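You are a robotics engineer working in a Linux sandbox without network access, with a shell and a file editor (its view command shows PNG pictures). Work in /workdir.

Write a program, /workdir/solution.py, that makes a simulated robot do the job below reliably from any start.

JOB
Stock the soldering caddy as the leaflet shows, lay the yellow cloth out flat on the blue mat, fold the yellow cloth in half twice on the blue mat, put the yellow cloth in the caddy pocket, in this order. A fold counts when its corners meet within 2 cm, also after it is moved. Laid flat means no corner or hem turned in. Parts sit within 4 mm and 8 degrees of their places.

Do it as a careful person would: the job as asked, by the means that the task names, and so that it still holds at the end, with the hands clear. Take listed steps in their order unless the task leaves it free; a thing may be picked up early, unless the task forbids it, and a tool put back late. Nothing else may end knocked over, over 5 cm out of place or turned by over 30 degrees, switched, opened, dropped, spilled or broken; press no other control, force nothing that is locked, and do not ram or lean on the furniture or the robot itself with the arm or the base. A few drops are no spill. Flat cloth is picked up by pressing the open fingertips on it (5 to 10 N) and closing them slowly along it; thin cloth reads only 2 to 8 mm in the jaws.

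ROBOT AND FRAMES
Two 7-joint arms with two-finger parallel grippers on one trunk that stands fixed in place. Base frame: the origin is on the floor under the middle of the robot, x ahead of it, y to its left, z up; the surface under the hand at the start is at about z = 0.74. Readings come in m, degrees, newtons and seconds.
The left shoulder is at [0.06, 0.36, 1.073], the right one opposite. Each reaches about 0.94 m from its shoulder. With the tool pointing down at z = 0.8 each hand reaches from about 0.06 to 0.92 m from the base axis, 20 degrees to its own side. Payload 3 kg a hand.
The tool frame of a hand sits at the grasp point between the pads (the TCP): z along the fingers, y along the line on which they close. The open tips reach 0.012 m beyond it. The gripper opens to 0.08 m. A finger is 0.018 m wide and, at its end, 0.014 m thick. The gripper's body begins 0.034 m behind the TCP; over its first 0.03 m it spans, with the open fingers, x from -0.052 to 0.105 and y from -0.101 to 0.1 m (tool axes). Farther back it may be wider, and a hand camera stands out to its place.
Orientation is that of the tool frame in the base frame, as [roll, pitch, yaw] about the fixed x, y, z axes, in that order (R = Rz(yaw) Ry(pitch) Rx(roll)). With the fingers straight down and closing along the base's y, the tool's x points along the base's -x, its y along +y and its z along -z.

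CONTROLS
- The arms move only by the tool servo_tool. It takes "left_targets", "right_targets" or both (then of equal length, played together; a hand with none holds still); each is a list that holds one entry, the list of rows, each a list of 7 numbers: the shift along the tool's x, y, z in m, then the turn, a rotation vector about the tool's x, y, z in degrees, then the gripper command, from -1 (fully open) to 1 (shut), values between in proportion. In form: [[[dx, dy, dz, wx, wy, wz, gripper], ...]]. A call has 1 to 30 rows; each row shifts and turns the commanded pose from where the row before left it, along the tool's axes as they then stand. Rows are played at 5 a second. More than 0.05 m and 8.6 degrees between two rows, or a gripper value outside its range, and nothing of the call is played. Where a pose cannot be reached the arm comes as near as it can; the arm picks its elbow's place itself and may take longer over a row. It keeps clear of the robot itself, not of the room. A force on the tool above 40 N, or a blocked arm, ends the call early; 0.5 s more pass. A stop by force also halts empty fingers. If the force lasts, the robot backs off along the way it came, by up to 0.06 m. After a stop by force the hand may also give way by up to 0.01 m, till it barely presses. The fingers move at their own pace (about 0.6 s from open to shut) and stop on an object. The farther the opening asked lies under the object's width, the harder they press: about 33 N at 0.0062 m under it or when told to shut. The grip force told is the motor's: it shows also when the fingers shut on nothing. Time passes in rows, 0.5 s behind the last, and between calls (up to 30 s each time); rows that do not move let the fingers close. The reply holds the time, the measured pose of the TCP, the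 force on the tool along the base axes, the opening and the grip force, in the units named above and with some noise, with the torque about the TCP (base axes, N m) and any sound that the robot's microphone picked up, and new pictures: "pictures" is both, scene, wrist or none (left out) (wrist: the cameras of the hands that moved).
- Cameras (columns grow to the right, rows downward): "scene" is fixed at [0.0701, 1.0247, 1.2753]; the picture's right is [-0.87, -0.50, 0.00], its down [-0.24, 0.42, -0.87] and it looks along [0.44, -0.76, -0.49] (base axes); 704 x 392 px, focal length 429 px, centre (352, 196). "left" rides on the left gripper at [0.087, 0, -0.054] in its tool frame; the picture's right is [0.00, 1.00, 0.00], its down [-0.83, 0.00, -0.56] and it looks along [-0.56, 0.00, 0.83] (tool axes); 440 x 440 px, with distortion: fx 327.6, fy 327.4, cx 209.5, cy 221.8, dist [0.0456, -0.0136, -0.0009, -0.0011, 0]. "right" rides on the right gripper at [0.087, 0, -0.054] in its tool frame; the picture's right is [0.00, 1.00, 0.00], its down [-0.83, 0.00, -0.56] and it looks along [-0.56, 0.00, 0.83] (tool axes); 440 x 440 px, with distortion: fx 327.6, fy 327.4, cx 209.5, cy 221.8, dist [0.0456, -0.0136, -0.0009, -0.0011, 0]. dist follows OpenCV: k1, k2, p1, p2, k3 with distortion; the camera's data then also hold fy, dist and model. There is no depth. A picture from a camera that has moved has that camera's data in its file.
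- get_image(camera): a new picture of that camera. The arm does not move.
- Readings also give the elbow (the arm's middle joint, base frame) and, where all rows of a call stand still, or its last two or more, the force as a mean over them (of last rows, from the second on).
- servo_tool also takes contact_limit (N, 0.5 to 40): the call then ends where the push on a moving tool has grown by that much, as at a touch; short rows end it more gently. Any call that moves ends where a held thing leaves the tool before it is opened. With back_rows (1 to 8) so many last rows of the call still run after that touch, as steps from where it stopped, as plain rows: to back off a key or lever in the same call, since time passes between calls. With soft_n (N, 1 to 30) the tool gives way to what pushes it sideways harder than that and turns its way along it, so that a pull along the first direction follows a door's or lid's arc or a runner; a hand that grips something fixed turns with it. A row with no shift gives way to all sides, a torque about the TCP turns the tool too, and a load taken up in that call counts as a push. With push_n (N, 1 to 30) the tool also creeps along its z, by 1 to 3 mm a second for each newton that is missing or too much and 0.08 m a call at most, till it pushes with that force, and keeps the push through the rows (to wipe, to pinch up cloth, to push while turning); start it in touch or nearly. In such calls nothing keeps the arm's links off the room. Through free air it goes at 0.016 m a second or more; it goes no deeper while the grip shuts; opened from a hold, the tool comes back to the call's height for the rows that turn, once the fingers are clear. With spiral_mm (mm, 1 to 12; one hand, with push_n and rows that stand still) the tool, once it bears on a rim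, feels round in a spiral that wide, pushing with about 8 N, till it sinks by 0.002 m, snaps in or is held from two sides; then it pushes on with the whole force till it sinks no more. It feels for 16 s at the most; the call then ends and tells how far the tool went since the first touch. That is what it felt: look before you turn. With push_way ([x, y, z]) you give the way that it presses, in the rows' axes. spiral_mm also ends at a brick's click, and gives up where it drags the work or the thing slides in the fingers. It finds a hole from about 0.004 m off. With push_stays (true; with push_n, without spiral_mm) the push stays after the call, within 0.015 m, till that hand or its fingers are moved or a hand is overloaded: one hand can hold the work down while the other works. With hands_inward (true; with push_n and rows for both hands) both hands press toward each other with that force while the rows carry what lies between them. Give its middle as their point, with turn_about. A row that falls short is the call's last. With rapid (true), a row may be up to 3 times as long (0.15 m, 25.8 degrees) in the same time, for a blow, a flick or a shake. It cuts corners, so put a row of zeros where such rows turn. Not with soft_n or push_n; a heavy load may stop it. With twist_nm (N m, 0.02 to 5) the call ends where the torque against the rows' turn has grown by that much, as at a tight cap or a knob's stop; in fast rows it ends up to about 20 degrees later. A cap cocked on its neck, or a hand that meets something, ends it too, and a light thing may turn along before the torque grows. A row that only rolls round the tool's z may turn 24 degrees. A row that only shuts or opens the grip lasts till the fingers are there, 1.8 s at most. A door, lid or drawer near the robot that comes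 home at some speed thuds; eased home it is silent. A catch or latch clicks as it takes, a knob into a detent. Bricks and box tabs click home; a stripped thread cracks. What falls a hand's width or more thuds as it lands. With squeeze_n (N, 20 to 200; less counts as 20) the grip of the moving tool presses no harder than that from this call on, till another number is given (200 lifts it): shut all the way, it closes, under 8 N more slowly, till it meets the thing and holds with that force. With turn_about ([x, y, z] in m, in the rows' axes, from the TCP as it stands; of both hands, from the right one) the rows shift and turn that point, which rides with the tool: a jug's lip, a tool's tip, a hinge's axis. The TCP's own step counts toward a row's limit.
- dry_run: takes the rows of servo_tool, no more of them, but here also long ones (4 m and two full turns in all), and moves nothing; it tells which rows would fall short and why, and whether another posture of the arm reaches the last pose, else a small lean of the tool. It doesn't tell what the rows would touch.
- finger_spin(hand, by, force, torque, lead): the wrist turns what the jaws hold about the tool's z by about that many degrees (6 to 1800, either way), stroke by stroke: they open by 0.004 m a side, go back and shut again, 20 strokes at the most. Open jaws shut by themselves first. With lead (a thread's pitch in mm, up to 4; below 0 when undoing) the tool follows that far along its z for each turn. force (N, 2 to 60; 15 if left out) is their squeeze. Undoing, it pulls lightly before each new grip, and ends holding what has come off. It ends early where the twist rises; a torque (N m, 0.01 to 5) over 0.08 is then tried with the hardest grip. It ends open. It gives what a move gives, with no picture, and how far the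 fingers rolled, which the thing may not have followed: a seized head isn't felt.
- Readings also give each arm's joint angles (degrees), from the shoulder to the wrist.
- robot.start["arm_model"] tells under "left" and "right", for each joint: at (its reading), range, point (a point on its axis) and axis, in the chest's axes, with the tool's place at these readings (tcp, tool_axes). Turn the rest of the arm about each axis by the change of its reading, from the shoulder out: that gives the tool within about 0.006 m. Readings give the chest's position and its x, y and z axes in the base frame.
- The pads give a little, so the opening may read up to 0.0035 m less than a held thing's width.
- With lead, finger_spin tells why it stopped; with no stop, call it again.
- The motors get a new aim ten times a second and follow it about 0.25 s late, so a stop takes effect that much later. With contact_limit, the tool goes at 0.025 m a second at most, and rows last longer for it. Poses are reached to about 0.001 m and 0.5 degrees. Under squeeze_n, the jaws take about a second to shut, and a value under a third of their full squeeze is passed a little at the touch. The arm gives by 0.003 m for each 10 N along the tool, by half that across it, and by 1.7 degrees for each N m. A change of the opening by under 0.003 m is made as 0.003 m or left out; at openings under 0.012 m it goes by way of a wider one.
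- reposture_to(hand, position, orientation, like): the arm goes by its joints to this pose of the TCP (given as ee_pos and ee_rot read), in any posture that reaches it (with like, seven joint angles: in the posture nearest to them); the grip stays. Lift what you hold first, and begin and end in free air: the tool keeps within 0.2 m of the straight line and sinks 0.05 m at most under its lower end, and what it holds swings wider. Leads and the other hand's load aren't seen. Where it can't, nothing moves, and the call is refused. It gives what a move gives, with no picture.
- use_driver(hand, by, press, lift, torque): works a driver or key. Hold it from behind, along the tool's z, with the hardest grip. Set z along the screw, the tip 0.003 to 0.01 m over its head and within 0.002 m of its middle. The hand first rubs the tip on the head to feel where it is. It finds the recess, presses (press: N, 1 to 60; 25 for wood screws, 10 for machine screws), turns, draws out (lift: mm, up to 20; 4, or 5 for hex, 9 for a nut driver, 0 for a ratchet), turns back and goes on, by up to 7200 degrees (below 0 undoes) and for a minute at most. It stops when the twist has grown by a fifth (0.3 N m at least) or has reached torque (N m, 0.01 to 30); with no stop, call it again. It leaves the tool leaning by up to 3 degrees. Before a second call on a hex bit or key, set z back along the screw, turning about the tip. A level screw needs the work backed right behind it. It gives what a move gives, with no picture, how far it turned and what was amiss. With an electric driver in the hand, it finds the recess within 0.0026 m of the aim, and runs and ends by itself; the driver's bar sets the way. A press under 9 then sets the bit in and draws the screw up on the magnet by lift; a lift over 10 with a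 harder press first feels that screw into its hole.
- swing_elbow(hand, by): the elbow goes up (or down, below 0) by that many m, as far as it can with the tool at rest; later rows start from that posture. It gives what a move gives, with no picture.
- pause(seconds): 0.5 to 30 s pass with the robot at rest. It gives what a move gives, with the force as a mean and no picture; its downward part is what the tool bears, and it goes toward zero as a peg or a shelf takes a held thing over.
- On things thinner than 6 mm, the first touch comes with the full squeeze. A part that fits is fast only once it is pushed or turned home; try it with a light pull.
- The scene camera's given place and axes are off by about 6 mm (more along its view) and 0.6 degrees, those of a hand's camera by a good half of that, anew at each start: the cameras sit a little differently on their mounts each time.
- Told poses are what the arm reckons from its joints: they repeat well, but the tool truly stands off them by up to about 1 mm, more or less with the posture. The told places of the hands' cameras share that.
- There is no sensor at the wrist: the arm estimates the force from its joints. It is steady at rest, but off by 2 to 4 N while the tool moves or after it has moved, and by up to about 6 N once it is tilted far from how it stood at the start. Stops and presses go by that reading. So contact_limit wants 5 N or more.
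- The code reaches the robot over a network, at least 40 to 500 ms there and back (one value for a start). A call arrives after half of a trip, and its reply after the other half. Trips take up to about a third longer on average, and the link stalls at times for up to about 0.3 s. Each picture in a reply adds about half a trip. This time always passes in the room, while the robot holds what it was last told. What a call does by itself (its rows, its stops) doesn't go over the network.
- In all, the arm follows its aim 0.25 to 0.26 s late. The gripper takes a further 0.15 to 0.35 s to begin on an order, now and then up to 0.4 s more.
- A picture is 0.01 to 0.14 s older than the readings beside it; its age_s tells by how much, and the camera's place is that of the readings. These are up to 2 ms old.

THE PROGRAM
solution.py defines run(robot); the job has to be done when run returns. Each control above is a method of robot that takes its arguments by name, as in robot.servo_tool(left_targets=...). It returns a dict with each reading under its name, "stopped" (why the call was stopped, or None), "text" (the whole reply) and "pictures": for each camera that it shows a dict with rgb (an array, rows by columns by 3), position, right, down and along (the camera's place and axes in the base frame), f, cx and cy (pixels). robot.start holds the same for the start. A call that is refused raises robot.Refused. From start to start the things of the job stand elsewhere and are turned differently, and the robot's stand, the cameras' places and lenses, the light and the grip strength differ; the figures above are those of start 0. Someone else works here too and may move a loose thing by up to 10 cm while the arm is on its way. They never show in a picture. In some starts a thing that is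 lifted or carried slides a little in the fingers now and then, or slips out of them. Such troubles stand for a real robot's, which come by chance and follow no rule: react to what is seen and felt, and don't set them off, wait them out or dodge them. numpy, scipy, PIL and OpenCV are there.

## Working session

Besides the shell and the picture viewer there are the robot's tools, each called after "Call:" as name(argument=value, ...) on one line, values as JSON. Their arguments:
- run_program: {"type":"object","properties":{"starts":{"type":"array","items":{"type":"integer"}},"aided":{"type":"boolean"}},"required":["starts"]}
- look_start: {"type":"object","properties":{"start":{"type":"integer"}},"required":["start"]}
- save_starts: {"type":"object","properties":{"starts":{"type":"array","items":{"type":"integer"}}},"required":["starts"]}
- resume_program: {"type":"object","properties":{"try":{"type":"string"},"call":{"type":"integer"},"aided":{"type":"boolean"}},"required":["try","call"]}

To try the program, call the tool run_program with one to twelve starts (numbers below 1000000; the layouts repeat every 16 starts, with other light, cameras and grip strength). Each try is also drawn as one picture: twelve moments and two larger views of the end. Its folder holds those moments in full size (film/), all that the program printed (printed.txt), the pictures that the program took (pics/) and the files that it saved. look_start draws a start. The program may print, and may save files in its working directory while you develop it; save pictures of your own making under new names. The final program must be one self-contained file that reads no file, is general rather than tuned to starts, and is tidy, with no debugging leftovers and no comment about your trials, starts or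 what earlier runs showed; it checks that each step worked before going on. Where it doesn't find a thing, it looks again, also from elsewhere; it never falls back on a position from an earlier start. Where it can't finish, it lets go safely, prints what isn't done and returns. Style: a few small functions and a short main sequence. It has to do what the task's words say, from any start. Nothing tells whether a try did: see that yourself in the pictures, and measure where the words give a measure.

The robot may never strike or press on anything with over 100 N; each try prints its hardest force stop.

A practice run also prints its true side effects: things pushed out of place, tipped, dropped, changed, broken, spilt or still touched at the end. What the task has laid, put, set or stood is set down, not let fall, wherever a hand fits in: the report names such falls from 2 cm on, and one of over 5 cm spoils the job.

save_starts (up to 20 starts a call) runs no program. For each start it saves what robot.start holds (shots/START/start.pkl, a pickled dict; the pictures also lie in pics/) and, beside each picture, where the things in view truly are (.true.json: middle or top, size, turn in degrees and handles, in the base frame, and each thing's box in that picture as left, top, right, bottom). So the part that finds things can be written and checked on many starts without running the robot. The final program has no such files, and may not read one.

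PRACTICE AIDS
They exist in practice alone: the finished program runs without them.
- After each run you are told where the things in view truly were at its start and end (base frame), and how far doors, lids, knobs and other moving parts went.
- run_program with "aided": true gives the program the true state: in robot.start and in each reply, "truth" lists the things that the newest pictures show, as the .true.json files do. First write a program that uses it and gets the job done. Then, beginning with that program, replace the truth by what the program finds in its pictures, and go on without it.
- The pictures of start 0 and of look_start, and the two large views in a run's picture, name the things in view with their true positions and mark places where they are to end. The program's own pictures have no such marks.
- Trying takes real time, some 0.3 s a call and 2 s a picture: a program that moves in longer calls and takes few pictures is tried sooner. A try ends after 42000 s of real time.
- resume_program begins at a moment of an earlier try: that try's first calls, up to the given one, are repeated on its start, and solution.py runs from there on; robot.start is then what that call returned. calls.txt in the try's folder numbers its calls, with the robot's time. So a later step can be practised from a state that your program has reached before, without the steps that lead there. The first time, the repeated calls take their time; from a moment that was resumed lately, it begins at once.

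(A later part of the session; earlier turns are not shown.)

```bash
cd /workdir && for s in 0 2 8 19 22 28; do echo "=== $s"; grep -E "pinched|STOP|dry|plan|sweep|SHORT|LAG|flat\?" runs/010_start$s/log.txt | cut -c1-210; done
```

```text
=== 0
  flat? 0.3194 [0.1523, 0.1892, 0.0676, 0.1751] [0.0, 0.0009, 0.0, 0.0017] [0.0258, 0.0281, 0.0113, 0.0311]
  sweep [0.6255, -0.2357]
pinched t 12.9 real 124 | r [0.5872, -0.2787, 0.7598] F [2.6, 1.8, 6.6] w 0.0043
  SHORT 17.5 {'right': [0.002, 0.001, -0.002, -0.422, 0.567, -0.201]}
  flat? 0.4089 [0.1131, 0.1575, 0.2608, 0.2258] [0.0032, 0.0031, 0.0088, 0.0005] [0.0048, 0.0019, 0.0236, 0.0379]
  dry left hand would fall short: row 5 (row 5: the arm would meet the other arm; short by 0.04 m and 0.0 degrees; another posture of the arm reaches the last pose)
  dry left hand would fall short: row 6 (row 6: the arm would meet the other arm; short by 0.096 m and 1.0 degrees; another posture of the arm reaches the last pose)
  dry left hand would fall short: row 5 (row 5: the arm would meet the other arm; short by 0.02 m and 0.0 degrees; another posture of the arm reaches the last pose)
  dry left hand would fall short: row 5, 6 (row 5: the arm would meet the other arm; short by 0.007 m and 0.0 degrees; another posture of the arm reaches the last pose)
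  dry left hand would fall short: row 6 (row 6: the arm would meet the other arm; short by 0.086 m and 1.0 degrees; another posture of the arm reaches the last pose)
  dry left hand would fall short: row 4 (row 4: the arm would meet the other arm; short by 0.031 m and 0.0 degrees; another posture of the arm reaches the last pose)
  dry left hand would fall short: row 7 (row 7: the arm would meet the other arm; short by 0.039 m and 0.0 degrees; another posture of the arm reaches the last pose)
  dry left hand would fall short: row 6 (row 6: the arm would meet the other arm; short by 0.036 m and 0.0 degrees; another posture of the arm reaches the last pose)
  sweep [0.4986, -0.2446]
  STOP 45.2 stopped in row 12 (right hand): the force on the tool passed its limit at 52 N (the readings are from after the stop); the commanded pose is now the m
pinched t 45.2 real 538 | r [0.5372, -0.2603, 0.7543] F [-2.2, -0.2, 7.0] w 0.0114
  flat? 0.4054 [0.1147, 0.1643, 0.2553, 0.2171] [0.0032, 0.0073, 0.0073, 0.0011] [0.0066, 0.0083, 0.0155, 0.0405]
  dry left hand would fall short: row 5, 6 (row 5: the arm would meet the other arm; short by 0.02 m and 0.0 degrees; another posture of the arm reaches the last pose)
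  dry left hand would fall short: row 7 (row 7: the arm would meet the other arm; short by 0.1 m and 1.0 degrees; another posture of the arm reaches the last pose)
  plan 0.7741 False left [[0.6595, -0.191], [0.7559, -0.3538]] 2
pinched t 68.4 real 660 | l [0.6124, -0.221, 0.7573] F [3.9, 2.5, 8.0] w 0.0077 | r [0.7021, -0.3737, 0.7585] F [3.5, 0.8, 8.0] w 0.0064
  flat? 0.5435 [0.2781, 0.2, 0.2233, 0.2084] [0.0101, 0.003, 0.001, 0.0188] [0.0102, 0.0037, 0.0143, 0.0147]
  dry left hand would fall short: row 4, 5 (row 4: the arm would meet the other arm; short by 0.006 m and 0.0 degrees; another posture of the arm reaches the last pose)
  dry left hand would fall short: row 4 (row 4: the arm would meet the other arm; short by 0.106 m and 0.0 degrees; another posture of the arm reaches the last pose)
  dry left hand would fall short: row 3 (row 3: the arm would meet the other arm; short by 0.092 m and 1.0 degrees; another posture of the arm reaches the last pose)
  dry left hand would fall short: row 3 (row 3: the arm would meet the other arm; short by 0.026 m and 0.0 degrees; another posture of the arm reaches the last pose)
  dry left hand would fall short: row 5 (row 5: the arm would meet the other arm; short by 0.069 m and 6.0 degrees; another posture of the arm reaches the last pose)
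  plan 0.4468 False left [[0.5704, -0.1687], [0.4722, -0.382]] 5
  STOP 97.6 stopped in row 12 (right hand): the arm was blocked (forearm on the other arm); the commanded pose is now the measured one
pinched t 103.6 real 898 | l [0.5863, -0.2049, 0.7536] F [-2.7, -1.1, 2.8] w 0.0024 | r [0.5115, -0.3803, 0.7551] F [-2.0, -0.6, 0.9] w 0.0079
  flat? 0.2687 [0.2458, 0.0546, 0.2897, 0.0778] [0.0, 0.0101, 0.0109, 0.0] [0.0407, 0.0043, 0.0274, 0.0207]
  sweep [0.7721, -0.4162]
pinched t 130.4 real 1055 | r [0.7534, -0.3629, 0.7578] F [1.1, -5.2, 7.3] w 0.0051
  flat? 0.3826 [0.2941, 0.1816, 0.2484, 0.062] [0.0023, 0.0014, 0.0177, 0.0007] [0.0307, 0.0034, 0.0097, 0.0108]
  dry left hand would fall short: row 5, 6, 7 (row 5: the arm would meet the other arm; short by 0.028 m and 0.0 degrees; another posture of the arm reaches the last pose)
  dry left hand would fall short: row 4, 6 (row 4: the arm would meet the other arm; short by 0.018 m and 0.0 degrees; another posture of the arm reaches the last pose)
  dry left hand would fall short: row 5 (row 5: the arm would meet the other arm; short by 0.086 m and 0.0 degrees; another posture of the arm reaches the last pose)
  dry left hand would fall short: row 3 (row 3: the arm would meet the other arm; short by 0.049 m and 7.0 degrees; another posture of the arm reaches the last pose)
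  dry left hand would fall short: row 5 (row 5: the arm would meet the other arm; short by 0.064 m and 5.0 degrees; another posture of the arm reaches the last pose) right hand would fall short: row 5 (row 5: t
  dry left hand would fall short: row 3 (row 3: the arm would meet the other arm; short by 0.018 m and 3.0 degrees; another posture of the arm reaches the last pose)
  dry left hand would fall short: row 4, 5 (row 4: the arm would meet the other arm; short by 0.005 m and 0.0 degrees; another posture of the arm reaches the last pose)
  dry left hand would fall short: row 5 (row 5: the arm would meet the other arm; short by 0.075 m and 12.0 degrees; another posture of the arm reaches the last pose)
  sweep [0.4898, -0.2705]
  STOP 158.6 stopped in row 15 (right hand): the force on the tool passed its limit at 62 N (the readings are from after the stop); the commanded pose is now the m
pinched t 158.6 real 1228 | r [0.5439, -0.2924, 0.7541] F [-1.1, 0.0, 6.7] w 0.0021
  flat? 0.3461 [0.2819, 0.1603, 0.2694, 0.1538] [0.0314, 0.0, 0.0051, 0.002] [0.0151, 0.0197, 0.0097, 0.0316]
  dry left hand would fall short: row 4, 5 (row 4: the arm would meet the other arm; short by 0.086 m and 2.0 degrees; another posture of the arm reaches the last pose)
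  dry left hand would fall short: row 3 (row 3: the arm would meet the other arm; short by 0.073 m and 1.0 degrees; another posture of the arm reaches the last pose)
  dry left hand would fall short: row 4, 5 (row 4: the arm would meet the other arm; short by 0.007 m and 0.0 degrees; another posture of the arm reaches the last pose)
  dry left hand would fall short: row 4, 5 (row 4: the arm would meet the other arm; short by 0.008 m and 0.0 degrees; another posture of the arm reaches the last pose)
  dry left hand would fall short: row 4, 5 (row 4: the arm would meet the other arm; short by 0.022 m and 1.0 degrees; another posture of the arm reaches the last pose)
  dry left hand would fall short: row 3, 4, 5 (row 3: the arm would meet the other arm; short by 0.003 m and 0.0 degrees; another posture of the arm reaches the last pose)
  dry left hand would fall short: row 6 (row 6: the arm would meet the other arm; short by 0.038 m and 2.0 degrees; another posture of the arm reaches the last pose) right hand would fall short: row 6 (row 6: t
  plan -0.3555 False left [[0.4354, -0.1947], [0.6042, -0.3925]] 7
  sweep [0.4376, -0.1815]
  STOP 180.5 stopped in row 15 (right hand): the force on the tool passed its limit at 51 N (the readings are from after the stop); the commanded pose is now the m
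pinched t 180.5 real 1347 | r [0.4875, -0.205, 0.7541] F [-2.2, 0.0, 4.9] w 0.0022
=== 2
  flat? 0.2925 [0.1438, 0.1783, 0.0786, 0.1687] [0.01, 0.0037, 0.0, 0.0023] [0.0226, 0.0327, 0.02, 0.0419]
  sweep [0.6654, -0.059]
pinched t 12.0 real 151 | r [0.6088, -0.0496, 0.7551] F [5.3, -0.8, 7.3] w 0.0047
  SHORT 15.0 {'right': [-0.002, 0.0, -0.003, -0.354, 0.068, 0.401]}
  flat? 0.3707 [0.063, 0.1498, 0.2883, 0.2593] [0.0012, 0.003, 0.0005, 0.0014] [0.0037, 0.0095, 0.0512, 0.0114]
  plan 1.0458 False left [[0.5417, -0.0681], [0.6663, -0.2117]] 0
pinched t 35.6 real 512 | l [0.4969, -0.1055, 0.7575] F [3.8, 4.0, 5.6] w 0.0 | r [0.6258, -0.2524, 0.7561] F [3.1, 4.5, 6.6] w 0.0055
  flat? 0.3431 [0.0709, 0.1493, 0.284, 0.2558] [0.0026, 0.0012, 0.0072, 0.0] [0.0035, 0.0103, 0.0378, 0.0162]
  dry left hand would fall short: row 3 (row 3: the arm would meet the other arm; short by 0.005 m and 0.0 degrees; another posture of the arm reaches the last pose)
  plan 0.2843 False left [[0.5398, -0.0781], [0.6417, -0.2249]] 1
pinched t 58.2 real 702 | l [0.492, -0.1103, 0.7553] F [2.2, 4.4, 6.5] w 0.0078 | r [0.5915, -0.2525, 0.7558] F [4.2, 3.4, 7.7] w 0.0079
  flat? 0.3964 [0.2758, 0.1783, 0.2748, 0.0846] [0.0039, 0.0026, 0.0, 0.0122] [0.026, 0.003, 0.0476, 0.0112]
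  plan 1.1294 False left [[0.5327, -0.033], [0.4643, -0.2173]] 0
  STOP 88.3 stopped in row 14 (right hand): the arm was blocked (forearm on the other arm); the commanded pose is now the measured one
pinched t 88.3 real 915 | l [0.4916, -0.0349, 0.7538] F [-0.2, -0.3, 0.9] w 0.0032 | r [0.4333, -0.1908, 0.7555] F [0.2, 1.5, 2.3] w 0.0025
  STOP 90.9 stopped in row 8 (left hand): the arm was blocked (arm near the other arm); the commanded pose is now the measured one
  SHORT 105.2 {'right': [-0.003, 0.002, 0.0, -0.253, -0.101, 0.317], 'left': [0.001, -0.002, 0.001, -0.012, 0.223, -0.3]}
  flat? 0.6561 [0.2119, 0.29, 0.2198, 0.2103] [0.0006, 0.0014, 0.0057, 0.0035] [0.0351, 0.0057, 0.0042, 0.013]
  dry left hand would fall short: row 4 (row 4: the arm would meet the other arm; short by 0.022 m and 1.0 degrees; another posture of the arm reaches the last pose)
  dry left hand would fall short: row 4 (row 4: the arm would meet the other arm; short by 0.025 m and 2.0 degrees; another posture of the arm reaches the last pose)
  plan 1.2651 True left [[0.3908, -0.0343], [0.6402, -0.1041]] 2
pinched t 118.0 real 1091 | r [0.6252, -0.1593, 0.7534] F [1.1, 6.6, 9.0] w 0.0075 | l [0.3806, -0.094, 0.7545] F [-0.1, 1.7, 3.7] w 0.004
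  flat? 0.41 [0.1151, 0.2577, 0.1563, 0.2336] [0.0032, 0.001, 0.0027, 0.0] [0.0217, 0.0259, 0.0095, 0.0162]
  plan 0.3298 True left [[0.3702, -0.1317], [0.5935, -0.2504]] 0
  SHORT 137.1 {'right': [-0.001, -0.0, 0.0, 0.108, 0.098, 0.24], 'left': [-0.002, 0.002, -0.002, 0.194, 0.099, -0.586]}
pinched t 143.6 real 1199 | r [0.5998, -0.1923, 0.7536] F [0.7, -3.4, 4.2] w 0.0047 | l [0.3652, -0.074, 0.7554] F [-0.5, -2.1, 7.6] w 0.0039
  flat? 0.4956 [0.3402, 0.0864, 0.2742, 0.2388] [0.0022, 0.0052, 0.0056, 0.0295] [0.0193, 0.0159, 0.0109, 0.0155]
  dry left hand would fall short: row 3, 4 (row 3: the arm would meet the other arm; short by 0.025 m and 4.0 degrees; another posture of the arm reaches the last pose)
  dry left hand would fall short: row 5 (row 5: the arm would meet the other arm; short by 0.04 m and 1.0 degrees; another posture of the arm reaches the last pose)
  dry left hand would fall short: row 3, 4 (row 3: the arm would meet the other arm; short by 0.013 m and 2.0 degrees; another posture of the arm reaches the last pose)
  dry left hand would fall short: row 5 (row 5: the arm would meet the other arm; short by 0.117 m and 0.0 degrees; another posture of the arm reaches the last pose)
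  dry left hand would fall short: row 5 (row 5: the arm would meet the other arm; short by 0.056 m and 4.0 degrees; another posture of the arm reaches the last pose)
  dry left hand would fall short: row 4, 5 (row 4: the arm would meet the other arm; short by 0.023 m and 0.0 degrees; another posture of the arm reaches the last pose)
  dry left hand would fall short: row 3, 4 (row 3: the arm would meet the other arm; short by 0.051 m and 9.0 degrees; another posture of the arm reaches the last pose)
  dry left hand would fall short: row 5 (row 5: the arm would meet the other arm; short by 0.059 m and 0.0 degrees; another posture of the arm reaches the last pose)
  sweep [0.6015, -0.2263]
pinched t 178.9 real 1387 | r [0.5477, -0.2041, 0.7539] F [5.9, -0.9, 7.7] w 0.0027
=== 8
  flat? 0.2506 [0.1804, 0.1803, 0.1084, 0.1197] [0.0144, 0.0031, 0.0, 0.0074] [0.0091, 0.0175, 0.0292, 0.018]
  sweep [0.475, -0.287]
pinched t 13.2 real 137 | r [0.4883, -0.2288, 0.755] F [-1.0, -4.6, 10.3] w 0.0043
  flat? 0.3514 [0.2105, 0.1213, 0.2362, 0.141] [0.0036, 0.0051, 0.0078, 0.0032] [0.0291, 0.0042, 0.0136, 0.0195]
  dry left hand would fall short: row 5, 6 (row 5: the arm would meet the other arm; short by 0.013 m and 0.0 degrees; another posture of the arm reaches the last pose)
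  dry left hand would fall short: row 6, 7 (row 6: the arm would meet the other arm; short by 0.017 m and 0.0 degrees; another posture of the arm reaches the last pose)
  dry left hand would fall short: row 6, 7 (row 6: the arm would meet the other arm; short by 0.012 m and 0.0 degrees; another posture of the arm reaches the last pose)
  dry left hand would fall short: row 5, 6 (row 5: the arm would meet the other arm; short by 0.055 m and 9.0 degrees; another posture of the arm reaches the last pose)
  plan 0.6702 True left [[0.3884, -0.2036], [0.6147, -0.3539]] 4
pinched t 43.3 real 530 | r [0.5613, -0.3763, 0.7567] F [4.0, 1.3, 6.1] w 0.007 | l [0.4051, -0.2613, 0.7524] F [-1.7, 7.1, 8.4] w 0.005
  SHORT 54.7 {'right': [0.082, -0.139, -0.122, -0.023, -8.397, 94.401], 'left': [-0.058, -0.443, -0.073, -0.198, -0.029, 68.3]}
  SHORT 56.5 {'right': [0.076, -0.129, -0.114, 0.088, -7.602, 87.9], 'left': [-0.057, -0.437, -0.073, -0.099, -0.012, 67.0]}
  SHORT 57.8 {'right': [0.071, -0.119, -0.105, 0.225, -7.302, 80.995], 'left': [-0.056, -0.428, -0.071, -0.099, -0.01, 66.0]}
  flat? 0.3677 [0.3145, 0.1242, 0.2422, 0.0868] [0.0002, 0.0007, 0.0016, 0.0099] [0.0398, 0.0089, 0.0348, 0.005]
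  dry left hand would fall short: row 2 (row 2: the arm would meet the other arm; short by 0.053 m and 23.0 degrees; another posture of the arm reaches the last pose) right hand would fall short: row 1, 2 (row 
  dry left hand would fall short: row 2 (row 2: the arm would meet the other arm; short by 0.055 m and 24.0 degrees; another posture of the arm reaches the last pose) right hand would fall short: row 1, 2 (row 
  dry right hand would fall short: row 1, 2, 3, 4 (row 1: the arm would meet the other arm; short by 0.04 m and 1.0 degrees; another posture of the arm reaches the last pose)
  dry right hand would fall short: row 1, 2, 3, 4 (row 1: the arm would meet the other arm; short by 0.041 m and 5.0 degrees; another posture of the arm reaches the last pose)
  dry right hand would fall short: row 1, 2, 3 (row 1: the arm would meet the other arm; short by 0.043 m and 5.0 degrees; another posture of the arm reaches the last pose)
  plan 0.3268 False left [[0.3741, -0.2257], [0.552, -0.4105]] 5
pinched t 73.4 real 696 | l [0.4317, -0.2137, 0.7528] F [-4.6, -2.1, 7.0] w 0.0031 | r [0.6036, -0.3805, 0.7526] F [-7.4, -2.6, 7.4] w 0.0029
  flat? 0.3694 [0.315, 0.0785, 0.2702, 0.0659] [0.0004, 0.001, 0.0092, 0.0015] [0.0532, 0.0029, 0.0178, 0.0063]
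< truncated lines 120-138 >
...e of the arm reaches the last pose)
  dry left hand would fall short: row 4 (row 4: the arm would meet the other arm; short by 0.077 m and 12.0 degrees; another posture of the arm reaches the last pose)
  plan 0.6358 False left [[0.3602, -0.0743], [0.5478, -0.2515]] 6
  SHORT 149.3 {'left': [0.009, 0.092, 0.06, 0.21, 0.167, -16.717], 'right': [-0.029, 0.008, 0.07, 0.064, 2.463, -27.024]}
  SHORT 151.9 {'left': [0.009, 0.085, 0.056, 0.171, 0.046, -15.518], 'right': [-0.022, 0.006, 0.054, 0.112, 1.611, -20.808]}
  STOP 160.8 stopped in row 14 (left hand): the force on the tool passed its limit at 49 N (the readings are from after the stop); the commanded pose is now the me
pinched t 160.8 real 1153 | l [0.3563, -0.1198, 0.7529] F [-0.2, 0.4, 3.2] w 0.0036 | r [0.5073, -0.2699, 0.7547] F [-2.2, 0.3, 4.1] w 0.0034
  flat? 0.343 [0.3574, 0.0606, 0.2776, 0.0647] [0.0172, 0.0, 0.001, 0.0073] [0.0775, 0.0181, 0.0377, 0.0091]
  dry left hand would fall short: row 5, 6 (row 5: the arm would meet the other arm; short by 0.095 m and 4.0 degrees; another posture of the arm reaches the last pose)
  dry left hand would fall short: row 4, 5, 6 (row 4: the arm would meet the other arm; short by 0.031 m and 1.0 degrees; another posture of the arm reaches the last pose)
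  dry left hand would fall short: row 3 (row 3: the arm would meet the other arm; short by 0.099 m and 4.0 degrees; another posture of the arm reaches the last pose)
  dry left hand would fall short: row 4, 5, 6 (row 4: the arm would meet the other arm; short by 0.014 m and 1.0 degrees; another posture of the arm reaches the last pose)
  dry left hand would fall short: row 4 (row 4: the arm would meet the other arm; short by 0.043 m and 4.0 degrees; another posture of the arm reaches the last pose)
  dry left hand would fall short: row 4, 5 (row 4: the arm would meet the other arm; short by 0.026 m and 2.0 degrees; another posture of the arm reaches the last pose)
  plan -0.2316 False left [[0.4049, -0.0924], [0.5584, -0.2958]] 6
  sweep [0.3917, -0.093]
pinched t 187.2 real 1255 | r [0.4133, -0.1476, 0.7536] F [0.2, 3.3, 4.0] w 0.0036
=== 19
  flat? 0.1918 [0.1818, 0.1659, 0.0772, 0.1146] [0.006, 0.0089, 0.0, 0.0124] [0.0078, 0.0376, 0.0079, 0.0152]
  sweep [0.5354, -0.2317]
pinched t 12.2 real 178 | r [0.4486, -0.2346, 0.7565] F [4.9, -2.0, 9.9] w 0.0046
  flat? 0.3589 [0.1317, 0.1704, 0.2513, 0.1546] [0.0125, 0.0027, 0.0005, 0.0015] [0.0271, 0.0051, 0.0385, 0.0184]
  dry left hand would fall short: row 4, 5 (row 4: the arm would meet the other arm; short by 0.01 m and 0.0 degrees; another posture of the arm reaches the last pose)
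  dry left hand would fall short: row 3 (row 3: the arm would meet the other arm; short by 0.03 m and 0.0 degrees; another posture of the arm reaches the last pose) right hand would fall short: row 3 (row 3: th
  dry left hand would fall short: row 7 (row 7: the arm would meet the other arm; short by 0.011 m and 0.0 degrees; another posture of the arm reaches the last pose) right hand would fall short: row 7 (row 7: t
  dry left hand would fall short: row 7 (row 7: the arm would meet the other arm; short by 0.021 m and 0.0 degrees; another posture of the arm reaches the last pose) right hand would fall short: row 7 (row 7: t
  dry left hand would fall short: row 6, 7 (row 6: the arm would meet the other arm; short by 0.035 m and 2.0 degrees; another posture of the arm reaches the last pose)
  dry left hand would fall short: row 5, 6 (row 5: the arm would meet the other arm; short by 0.042 m and 2.0 degrees; another posture of the arm reaches the last pose)
  dry left hand would fall short: row 6, 7 (row 6: the arm would meet the other arm; short by 0.018 m and 1.0 degrees; another posture of the arm reaches the last pose)
  dry left hand would fall short: row 7 (row 7: the arm would meet the other arm; short by 0.084 m and 1.0 degrees; another posture of the arm reaches the last pose)
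  sweep [0.542, -0.2243]
pinched t 32.6 real 519 | r [0.5317, -0.3103, 0.7548] F [2.2, 5.9, 9.0] w 0.0035
  SHORT 35.8 {'right': [-0.001, -0.003, -0.004, 0.072, 0.353, -0.201]}
  flat? 0.405 [0.2205, 0.1255, 0.2635, 0.1439] [0.0001, 0.0111, 0.0069, 0.0036] [0.0028, 0.0166, 0.0168, 0.0049]
  dry left hand would fall short: row 5 (row 5: the arm would meet the other arm; short by 0.012 m and 0.0 degrees; another posture of the arm reaches the last pose)
  dry left hand would fall short: row 5 (row 5: the arm would meet the other arm; short by 0.078 m and 1.0 degrees; another posture of the arm reaches the last pose)
  dry left hand would fall short: row 5 (row 5: the arm would meet the other arm; short by 0.138 m and 12.0 degrees; another posture of the arm reaches the last pose)
  dry left hand would fall short: row 5 (row 5: the arm would meet the other arm; short by 0.115 m and 6.0 degrees; another posture of the arm reaches the last pose)
  dry left hand would fall short: row 5 (row 5: the arm would meet the other arm; short by 0.075 m and 2.0 degrees; another posture of the arm reaches the last pose)
  dry left hand would fall short: row 5 (row 5: the arm would meet the other arm; short by 0.039 m and 3.0 degrees; another posture of the arm reaches the last pose)
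  dry left hand would fall short: row 5 (row 5: the arm would meet the other arm; short by 0.104 m and 0.0 degrees; another posture of the arm reaches the last pose)
  dry left hand would fall short: row 5 (row 5: the arm would meet the other arm; short by 0.121 m and 3.0 degrees; another posture of the arm reaches the last pose)
  sweep [0.5147, -0.4473]
pinched t 64.1 real 801 | r [0.5598, -0.3715, 0.7543] F [-1.6, -2.5, 6.4] w 0.0076
  SHORT 68.2 {'right': [-0.002, -0.002, -0.001, 0.212, 0.072, 0.3]}
  flat? 0.4326 [0.1259, 0.3124, 0.0773, 0.2408] [0.0185, 0.0019, 0.0, 0.0003] [0.0097, 0.0305, 0.0091, 0.054]
  plan 0.8906 True left [[0.4601, -0.2087], [0.6775, -0.3173]] 0
  SHORT 88.6 {'right': [-0.001, 0.001, -0.001, -0.063, 0.127, 0.489], 'left': [-0.002, -0.001, 0.003, -0.313, 0.269, -0.319]}
pinched t 95.3 real 1006 | r [0.6502, -0.3996, 0.7556] F [1.4, 4.7, 7.9] w 0.0053 | l [0.4222, -0.2885, 0.7551] F [2.7, 6.2, 8.9] w 0.0021
  flat? 0.2827 [0.1438, 0.2562, 0.0896, 0.1944] [0.0051, 0.0013, 0.0156, 0.0] [0.0299, 0.0055, 0.0064, 0.0222]
  sweep [0.4896, -0.2502]
pinched t 115.3 real 1102 | r [0.5159, -0.3351, 0.7545] F [-2.1, 5.9, 12.3] w 0.0037
  SHORT 118.9 {'right': [0.002, -0.001, -0.003, 0.001, 0.141, -0.4]}
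  flat? 0.3602 [0.2, 0.108, 0.2648, 0.1308] [0.0052, 0.0022, 0.0034, 0.0016] [0.0093, 0.0123, 0.0292, 0.0091]
  plan 0.6524 False left [[0.5888, -0.1953], [0.6442, -0.3749]] 0
  SHORT 133.1 {'left': [-0.001, 0.001, -0.001, 0.447, -0.011, 0.11], 'right': [-0.002, 0.003, -0.001, 0.225, 0.222, 0.149]}
pinched t 140.0 real 1262 | l [0.5107, -0.232, 0.7582] F [4.7, 3.9, 7.1] w 0.0062 | r [0.5657, -0.4132, 0.7545] F [4.0, 1.5, 9.3] w 0.0051
  SHORT 159.0 {'right': [-0.132, -0.1, -0.242, 0.169, -9.774, 98.2], 'left': [-0.114, -0.331, -0.132, 0.197, 0.032, -20.8]}
  SHORT 160.3 {'right': [-0.131, -0.099, -0.241, -0.112, -9.913, 97.1], 'left': [-0.106, -0.308, -0.123, 0.215, -0.06, -19.0]}
  SHORT 161.3 {'right': [-0.131, -0.098, -0.24, 0.121, -10.188, 96.3], 'left': [-0.098, -0.286, -0.114, 0.098, 0.021, -17.6]}
  flat? 0.3345 [0.2482, 0.0701, 0.2455, 0.0983] [0.0006, 0.0059, 0.0, 0.0037] [0.029, 0.0156, 0.0559, 0.0199]
  plan -0.0768 False left [[0.3211, -0.1677], [0.4589, -0.2999]] 0
pinched t 169.1 real 1453 | l [0.2422, -0.211, 0.7428] F [0.5, 1.3, -0.5] w 0.0 | r [0.3828, -0.3428, 0.7545] F [3.7, 2.4, 7.3] w 0.0113
=== 22
  flat? 0.2368 [0.0548, 0.1357, 0.1173, 0.1772] [0.0065, 0.0, 0.0, 0.0031] [0.0145, 0.0215, 0.0411, 0.0387]
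  sweep [0.5897, -0.2273]
pinched t 12.3 real 200 | r [0.5035, -0.2234, 0.7572] F [5.5, -0.1, 7.5] w 0.0035
  SHORT 15.5 {'right': [-0.002, -0.001, -0.003, -0.143, 0.565, 0.199]}
  flat? 0.2504 [0.1903, 0.1409, 0.1254, 0.119] [0.0041, 0.0, 0.0019, 0.011] [0.0186, 0.0125, 0.0343, 0.0114]
  sweep [0.5442, -0.3161]
pinched t 39.0 real 619 | r [0.5939, -0.3901, 0.7566] F [-3.4, 3.6, 9.8] w 0.0037
  SHORT 42.9 {'right': [0.001, 0.002, -0.004, -0.283, 0.002, -0.4]}
  flat? 0.3389 [0.0338, 0.2713, 0.0901, 0.2812] [0.0114, 0.0009, 0.0076, 0.025] [0.0031, 0.0596, 0.0073, 0.0535]
  sweep [0.4658, -0.3402]
pinched t 62.8 real 792 | r [0.5537, -0.3587, 0.756] F [-3.5, -0.9, 6.1] w 0.003
  flat? 0.4104 [0.1722, 0.1706, 0.1805, 0.2331] [0.0077, 0.0, 0.0077, 0.0043] [0.003, 0.0165, 0.0433, 0.0168]
  dry left hand would fall short: row 4, 5 (row 4: the arm would meet the other arm; short by 0.04 m and 5.0 degrees; another posture of the arm reaches the last pose)
  plan 0.1462 True left [[0.492, -0.251], [0.695, -0.4202]] 1
  SHORT 80.9 {'left': [-0.001, 0.015, 0.008, 0.013, 0.3, -2.002], 'right': [-0.002, 0.001, -0.001, 0.146, 0.478, 0.173]}
  SHORT 81.8 {'left': [-0.001, 0.011, 0.006, 0.007, 0.2, -1.502], 'right': [-0.0, -0.0, 0.001, 0.28, -0.043, 0.172]}
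  SHORT 82.6 {'left': [-0.0, 0.011, 0.005, 0.01, 0.3, -1.502], 'right': [0.0, 0.0, -0.0, -0.5, 0.009, -0.229]}
  flat? 0.4106 [0.1723, 0.1878, 0.1648, 0.2335] [0.0074, 0.0, 0.0073, 0.0049] [0.0037, 0.018, 0.0406, 0.0174]
  dry left hand would fall short: row 4, 5 (row 4: the arm would meet the other arm; short by 0.041 m and 5.0 degrees; another posture of the arm reaches the last pose)
  plan -0.2658 True left [[0.4934, -0.2511], [0.695, -0.4206]] 1
  sweep [0.4619, -0.4083]
pinched t 102.1 real 985 | r [0.5423, -0.3683, 0.7577] F [-1.7, -1.4, 4.1] w 0.0032
  SHORT 106.2 {'right': [0.002, 0.001, -0.003, -0.071, 0.071, -0.1]}
  flat? 0.3648 [0.0492, 0.2058, 0.152, 0.3025] [0.0, 0.0023, 0.0233, 0.0012] [0.0035, 0.0414, 0.0153, 0.0554]
  sweep [0.4547, -0.3616]
  STOP 131.3 stopped in row 16 (right hand): the force on the tool passed its limit at 52 N (the readings are from after the stop); the commanded pose is now the m
pinched t 131.3 real 1179 | r [0.5301, -0.3389, 0.7555] F [-1.7, 0.4, 2.4] w 0.0045
  flat? 0.3721 [0.0707, 0.1153, 0.2312, 0.2442] [0.0, 0.0034, 0.0009, 0.0] [0.0287, 0.0098, 0.0172, 0.0516]
  sweep [0.4418, -0.3566]
  STOP 153.4 stopped in row 8 (right hand): the force on the tool passed its limit at 49 N (the readings are from after the stop); the commanded pose is now the me
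pinched t 159.5 real 1350 | r [0.4919, -0.3557, 0.755] F [-0.3, -1.3, 2.3] w 0.003
=== 28
  flat? 0.2952 [0.131, 0.1881, 0.1021, 0.1793] [0.008, 0.0082, 0.0007, 0.0057] [0.0244, 0.0251, 0.0222, 0.0346]
  sweep [0.5203, -0.2198]
pinched t 11.3 real 156 | r [0.4354, -0.1998, 0.7553] F [5.9, -0.5, 6.5] w 0.0064
  SHORT 14.2 {'right': [-0.003, -0.001, -0.004, 0.212, -0.07, 0.1]}
  flat? 0.34 [0.1349, 0.1096, 0.1977, 0.2118] [0.0023, 0.0009, 0.0016, 0.0014] [0.0219, 0.0076, 0.017, 0.0496]
  dry left hand would fall short: row 5, 6 (row 5: the arm would meet the other arm; short by 0.072 m and 7.0 degrees; another posture of the arm reaches the last pose)
  dry left hand would fall short: row 5, 6 (row 5: the arm would meet the other arm; short by 0.092 m and 9.0 degrees; another posture of the arm reaches the last pose)
  dry left hand would fall short: row 4, 5 (row 4: the arm would meet the other arm; short by 0.012 m and 1.0 degrees; another posture of the arm reaches the last pose)
  dry left hand would fall short: row 5, 6 (row 5: the arm would meet the other arm; short by 0.042 m and 4.0 degrees; another posture of the arm reaches the last pose)
  dry left hand would fall short: row 4, 5 (row 4: the arm would meet the other arm; short by 0.025 m and 0.0 degrees; another posture of the arm reaches the last pose)
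  dry left hand would fall short: row 6, 7 (row 6: the arm would meet the other arm; short by 0.037 m and 2.0 degrees; another posture of the arm reaches the last pose)
  dry left hand would fall short: row 6, 7 (row 6: the arm would meet the other arm; short by 0.032 m and 2.0 degrees; another posture of the arm reaches the last pose)
  dry left hand would fall short: row 6, 7 (row 6: the arm would meet the other arm; short by 0.041 m and 2.0 degrees; another posture of the arm reaches the last pose)
  sweep [0.4381, -0.2585]
pinched t 42.3 real 607 | r [0.4896, -0.3309, 0.7556] F [-0.8, 1.4, 4.8] w 0.0059
  SHORT 45.8 {'right': [0.001, 0.001, -0.003, -0.424, 0.001, -0.199]}
  flat? 0.4189 [0.2509, 0.1532, 0.2209, 0.1428] [0.0074, 0.0042, 0.0043, 0.0035] [0.0202, 0.0178, 0.0395, 0.0186]
  plan 0.711 False right [[0.4337, -0.2378], [0.477, -0.4108]] 0
  SHORT 59.9 {'right': [-0.002, 0.001, -0.001, 0.133, 0.25, 0.11], 'left': [0.001, 0.001, 0.003, -0.13, -0.251, 0.296]}
pinched t 65.5 real 746 | r [0.5636, -0.3854, 0.7889] F [-0.3, 0.2, 0.8] w 0.0 | l [0.5209, -0.2096, 0.8049] F [-1.5, -0.3, 0.4] w 0.0
  flat? 0.4186 [0.2505, 0.1516, 0.2205, 0.1391] [0.0062, 0.0036, 0.0042, 0.0037] [0.021, 0.0194, 0.04, 0.0183]
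  plan 0.3012 False right [[0.4313, -0.2306], [0.4773, -0.4103]] 0
  STOP 81.6 stopped in row 9 (right hand): the force on the tool passed its limit at 78 N (the readings are from after the stop); the commanded pose is now the me
pinched t 87.7 real 838 | r [0.5292, -0.3959, 0.754] F [-0.4, 1.0, 4.3] w 0.0078 | l [0.4764, -0.2103, 0.7542] F [0.2, 0.5, 2.0] w 0.0028
  flat? 0.6214 [0.2608, 0.199, 0.2639, 0.2551] [0.0, 0.0008, 0.0044, 0.0051] [0.0443, 0.0495, 0.0245, 0.0074]
  plan 0.6984 True left [[0.6085, -0.2519], [0.6657, -0.4727]] 0
pinched t 115.5 real 1010 | r [0.5788, -0.4721, 0.7535] F [4.0, 0.6, 5.2] w 0.0028 | l [0.5283, -0.2817, 0.7545] F [6.5, 2.2, 7.9] w 0.0084
  SHORT 131.6 {'right': [-0.153, -0.106, -0.353, 0.026, -9.904, 74.7], 'left': [-0.13, -0.297, -0.201, 0.188, 0.122, -23.6]}
  SHORT 133.2 {'right': [-0.153, -0.106, -0.353, 0.026, -9.904, 74.7], 'left': [-0.118, -0.27, -0.183, 0.099, 0.015, -21.5]}
  SHORT 134.0 {'right': [-0.153, -0.106, -0.353, 0.026, -9.904, 74.7], 'left': [-0.107, -0.245, -0.167, 0.098, 0.018, -19.6]}
  flat? 0.0124 [0.0733, 0.0242, 0.082, 0.0018] [0.0, 0.0, 0.0127, 0.0112] [0.0053, 0.0445, 0.0079, 0.0004]
  sweep [0.2417, -0.3149]
  SHORT 135.0 {'right': [0.062, -0.121, -0.051, 9.492, -17.522, 68.684]}
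  SHORT 135.8 {'right': [0.062, -0.121, -0.051, 9.492, -17.522, 68.684]}
  SHORT 136.6 {'right': [0.062, -0.121, -0.051, 9.492, -17.522, 68.684]}
  SHORT 140.6 {'right': [-0.153, -0.106, -0.353, 0.027, -9.904, 74.6], 'left': [-0.098, -0.224, -0.151, -0.077, -0.119, -17.8]}
  SHORT 141.4 {'right': [-0.153, -0.106, -0.353, 0.026, -9.904, 74.7], 'left': [-0.089, -0.202, -0.138, -0.073, -0.121, -16.3]}
  SHORT 142.2 {'right': [-0.153, -0.106, -0.353, 0.026, -9.904, 74.7], 'left': [-0.081, -0.184, -0.125, -0.07, -0.123, -14.7]}
  flat? 0.0111 [0.0537, 0.0463, 0.0222, 0.0146] [0.0012, 0.0001, 0.0, 0.0] [0.0062, 0.0223, 0.0045, 0.0013]
  sweep [0.2413, -0.3151]
  SHORT 143.2 {'right': [0.073, -0.118, -0.051, 10.761, -19.107, 55.262]}
  SHORT 144.0 {'right': [0.073, -0.118, -0.051, 10.761, -19.107, 55.262]}
  SHORT 144.8 {'right': [0.073, -0.118, -0.051, 10.761, -19.107, 55.262]}
```

```bash
cd /workdir && cat seq.py m.py off.py; ./seq.py 010 170 9
```

```text
#!/usr/bin/env python3
# rectified overhead pictures (camera higher than 1.15) of each start of a run, one row per start
from off import *
rows=[];Z=int(sys.argv[2]) if len(sys.argv)>2 else 200
for run in sorted(glob.glob('runs/'+sys.argv[1]+'*'),key=lambda r:(int(r.split('start')[1])//16,int(r.split('start')[1]))):
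    s=int(run.split('start')[1]); b=np.array(start_truth(s)['caddy board']['centre'][:2])-[.185,.25]; ims=[]
    gx,gy=np.meshgrid(np.linspace(.44,-.03,Z),np.linspace(.03,-.44,Z),indexing='ij'); P=np.stack([gx+b[0],gy+b[1],gx*0+.742],-1)
    for f in pics(run)[1:]:
        v=view(f)
        if v.at[2]>1.15 and v.R[2,2]<-.85 and abs(v.at[1]-b[1]+.2)<.04:
            m=v.pixels(P).astype(np.float32); im=cv2.remap(cv2.GaussianBlur(v.rgb[:,:,::-1],(0,0),.6),m[...,0],m[...,1],cv2.INTER_LINEAR)
            cv2.putText(im,f'{s}:'+os.path.basename(f)[:3],(3,12),0,.4,(0,0,255),1); ims.append(im)
    rows.append(ims[int(sys.argv[4]) if len(sys.argv)>4 else 0:])
n=min(max(map(len,rows)),int(sys.argv[3]) if len(sys.argv)>3 else 9)
cv2.imwrite('v/m.png',np.vstack([np.hstack((r+[np.zeros((Z,Z,3),np.uint8)]*n)[:n]) for r in rows]))
#!/usr/bin/env python3
# montage: m.py RUNPREFIX [from to] [cols] [scale] [filter]
import sys,glob,cv2,numpy as np,os
run=sorted(glob.glob('runs/'+sys.argv[1]+'*'))[0]
a=int(sys.argv[2]) if len(sys.argv)>2 else 1; b=int(sys.argv[3]) if len(sys.argv)>3 else 9999
cols=int(sys.argv[4]) if len(sys.argv)>4 else 4; sc=float(sys.argv[5]) if len(sys.argv)>5 else .8
flt=sys.argv[6] if len(sys.argv)>6 else ''
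ims=[]
for f in sorted(glob.glob(run+'/pics/*.png'),key=lambda f:(int(os.path.basename(f).split('_')[0]),f)):
    n=os.path.basename(f); k=int(n.split('_')[0])
    if not a<=k<=b or flt not in n: continue
    im=cv2.imread(f)
    if 'scene' in n:
        h=int(im.shape[0]*440/im.shape[1]); im=np.vstack([cv2.resize(im,(440,h),interpolation=cv2.INTER_AREA),np.zeros((440-h,440,3),np.uint8)])
    else: im=im[::-1,::-1]
    im=cv2.resize(im,None,fx=sc,fy=sc,interpolation=cv2.INTER_AREA if sc<1 else cv2.INTER_CUBIC)
    cv2.putText(im,n[:-4],(3,im.shape[0]-5),0,.45,(0,255,255),1); ims.append(im)
while len(ims)%cols: ims.append(ims[0]*0)
cv2.imwrite('v/m.png',np.vstack([np.hstack(ims[i:i+cols]) for i in range(0,len(ims),cols)]))
# offline helpers: load solution.py as a module, load saved pictures as shots
import json,glob,os,cv2,numpy as np,importlib.util,sys
os.makedirs('/tmp/off',exist_ok=True); _c=os.getcwd(); os.chdir('/tmp/off')
spec=importlib.util.spec_from_file_location('S','/workdir/solution.py'); S=importlib.util.module_from_spec(spec); spec.loader.exec_module(S); os.chdir(_c)
def shot(f):
    j=json.load(open(f[:-3]+'json')); d={k:(np.array(v) if isinstance(v,list) else v) for k,v in j.items()}
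    d['rgb']=np.ascontiguousarray(cv2.imread(f)[:,:,::-1]); return d
def view(f): return S.View(shot(f),np.zeros(6))
def start_truth(s):
    T={}
    for f in glob.glob(f'/workdir/shots/{s%16}/pics/*.true.json'):
        d=json.load(open(f)); d=d if isinstance(d,list) else d.get('things',d)
        for t in d: T[t['name']]=t
    return T
def pics(run,cam='right'): return sorted(glob.glob(run+f'/pics/*{cam}.png'),key=lambda f:int(os.path.basename(f).split('_')[0]))
def grid(ims,cols,out='/workdir/v/m.png'):
    ims=list(ims)
    while len(ims)%cols: ims.append(ims[0]*0)
    cv2.imwrite(out,np.vstack([np.hstack(ims[i:i+cols]) for i in range(0,len(ims),cols)]))
```

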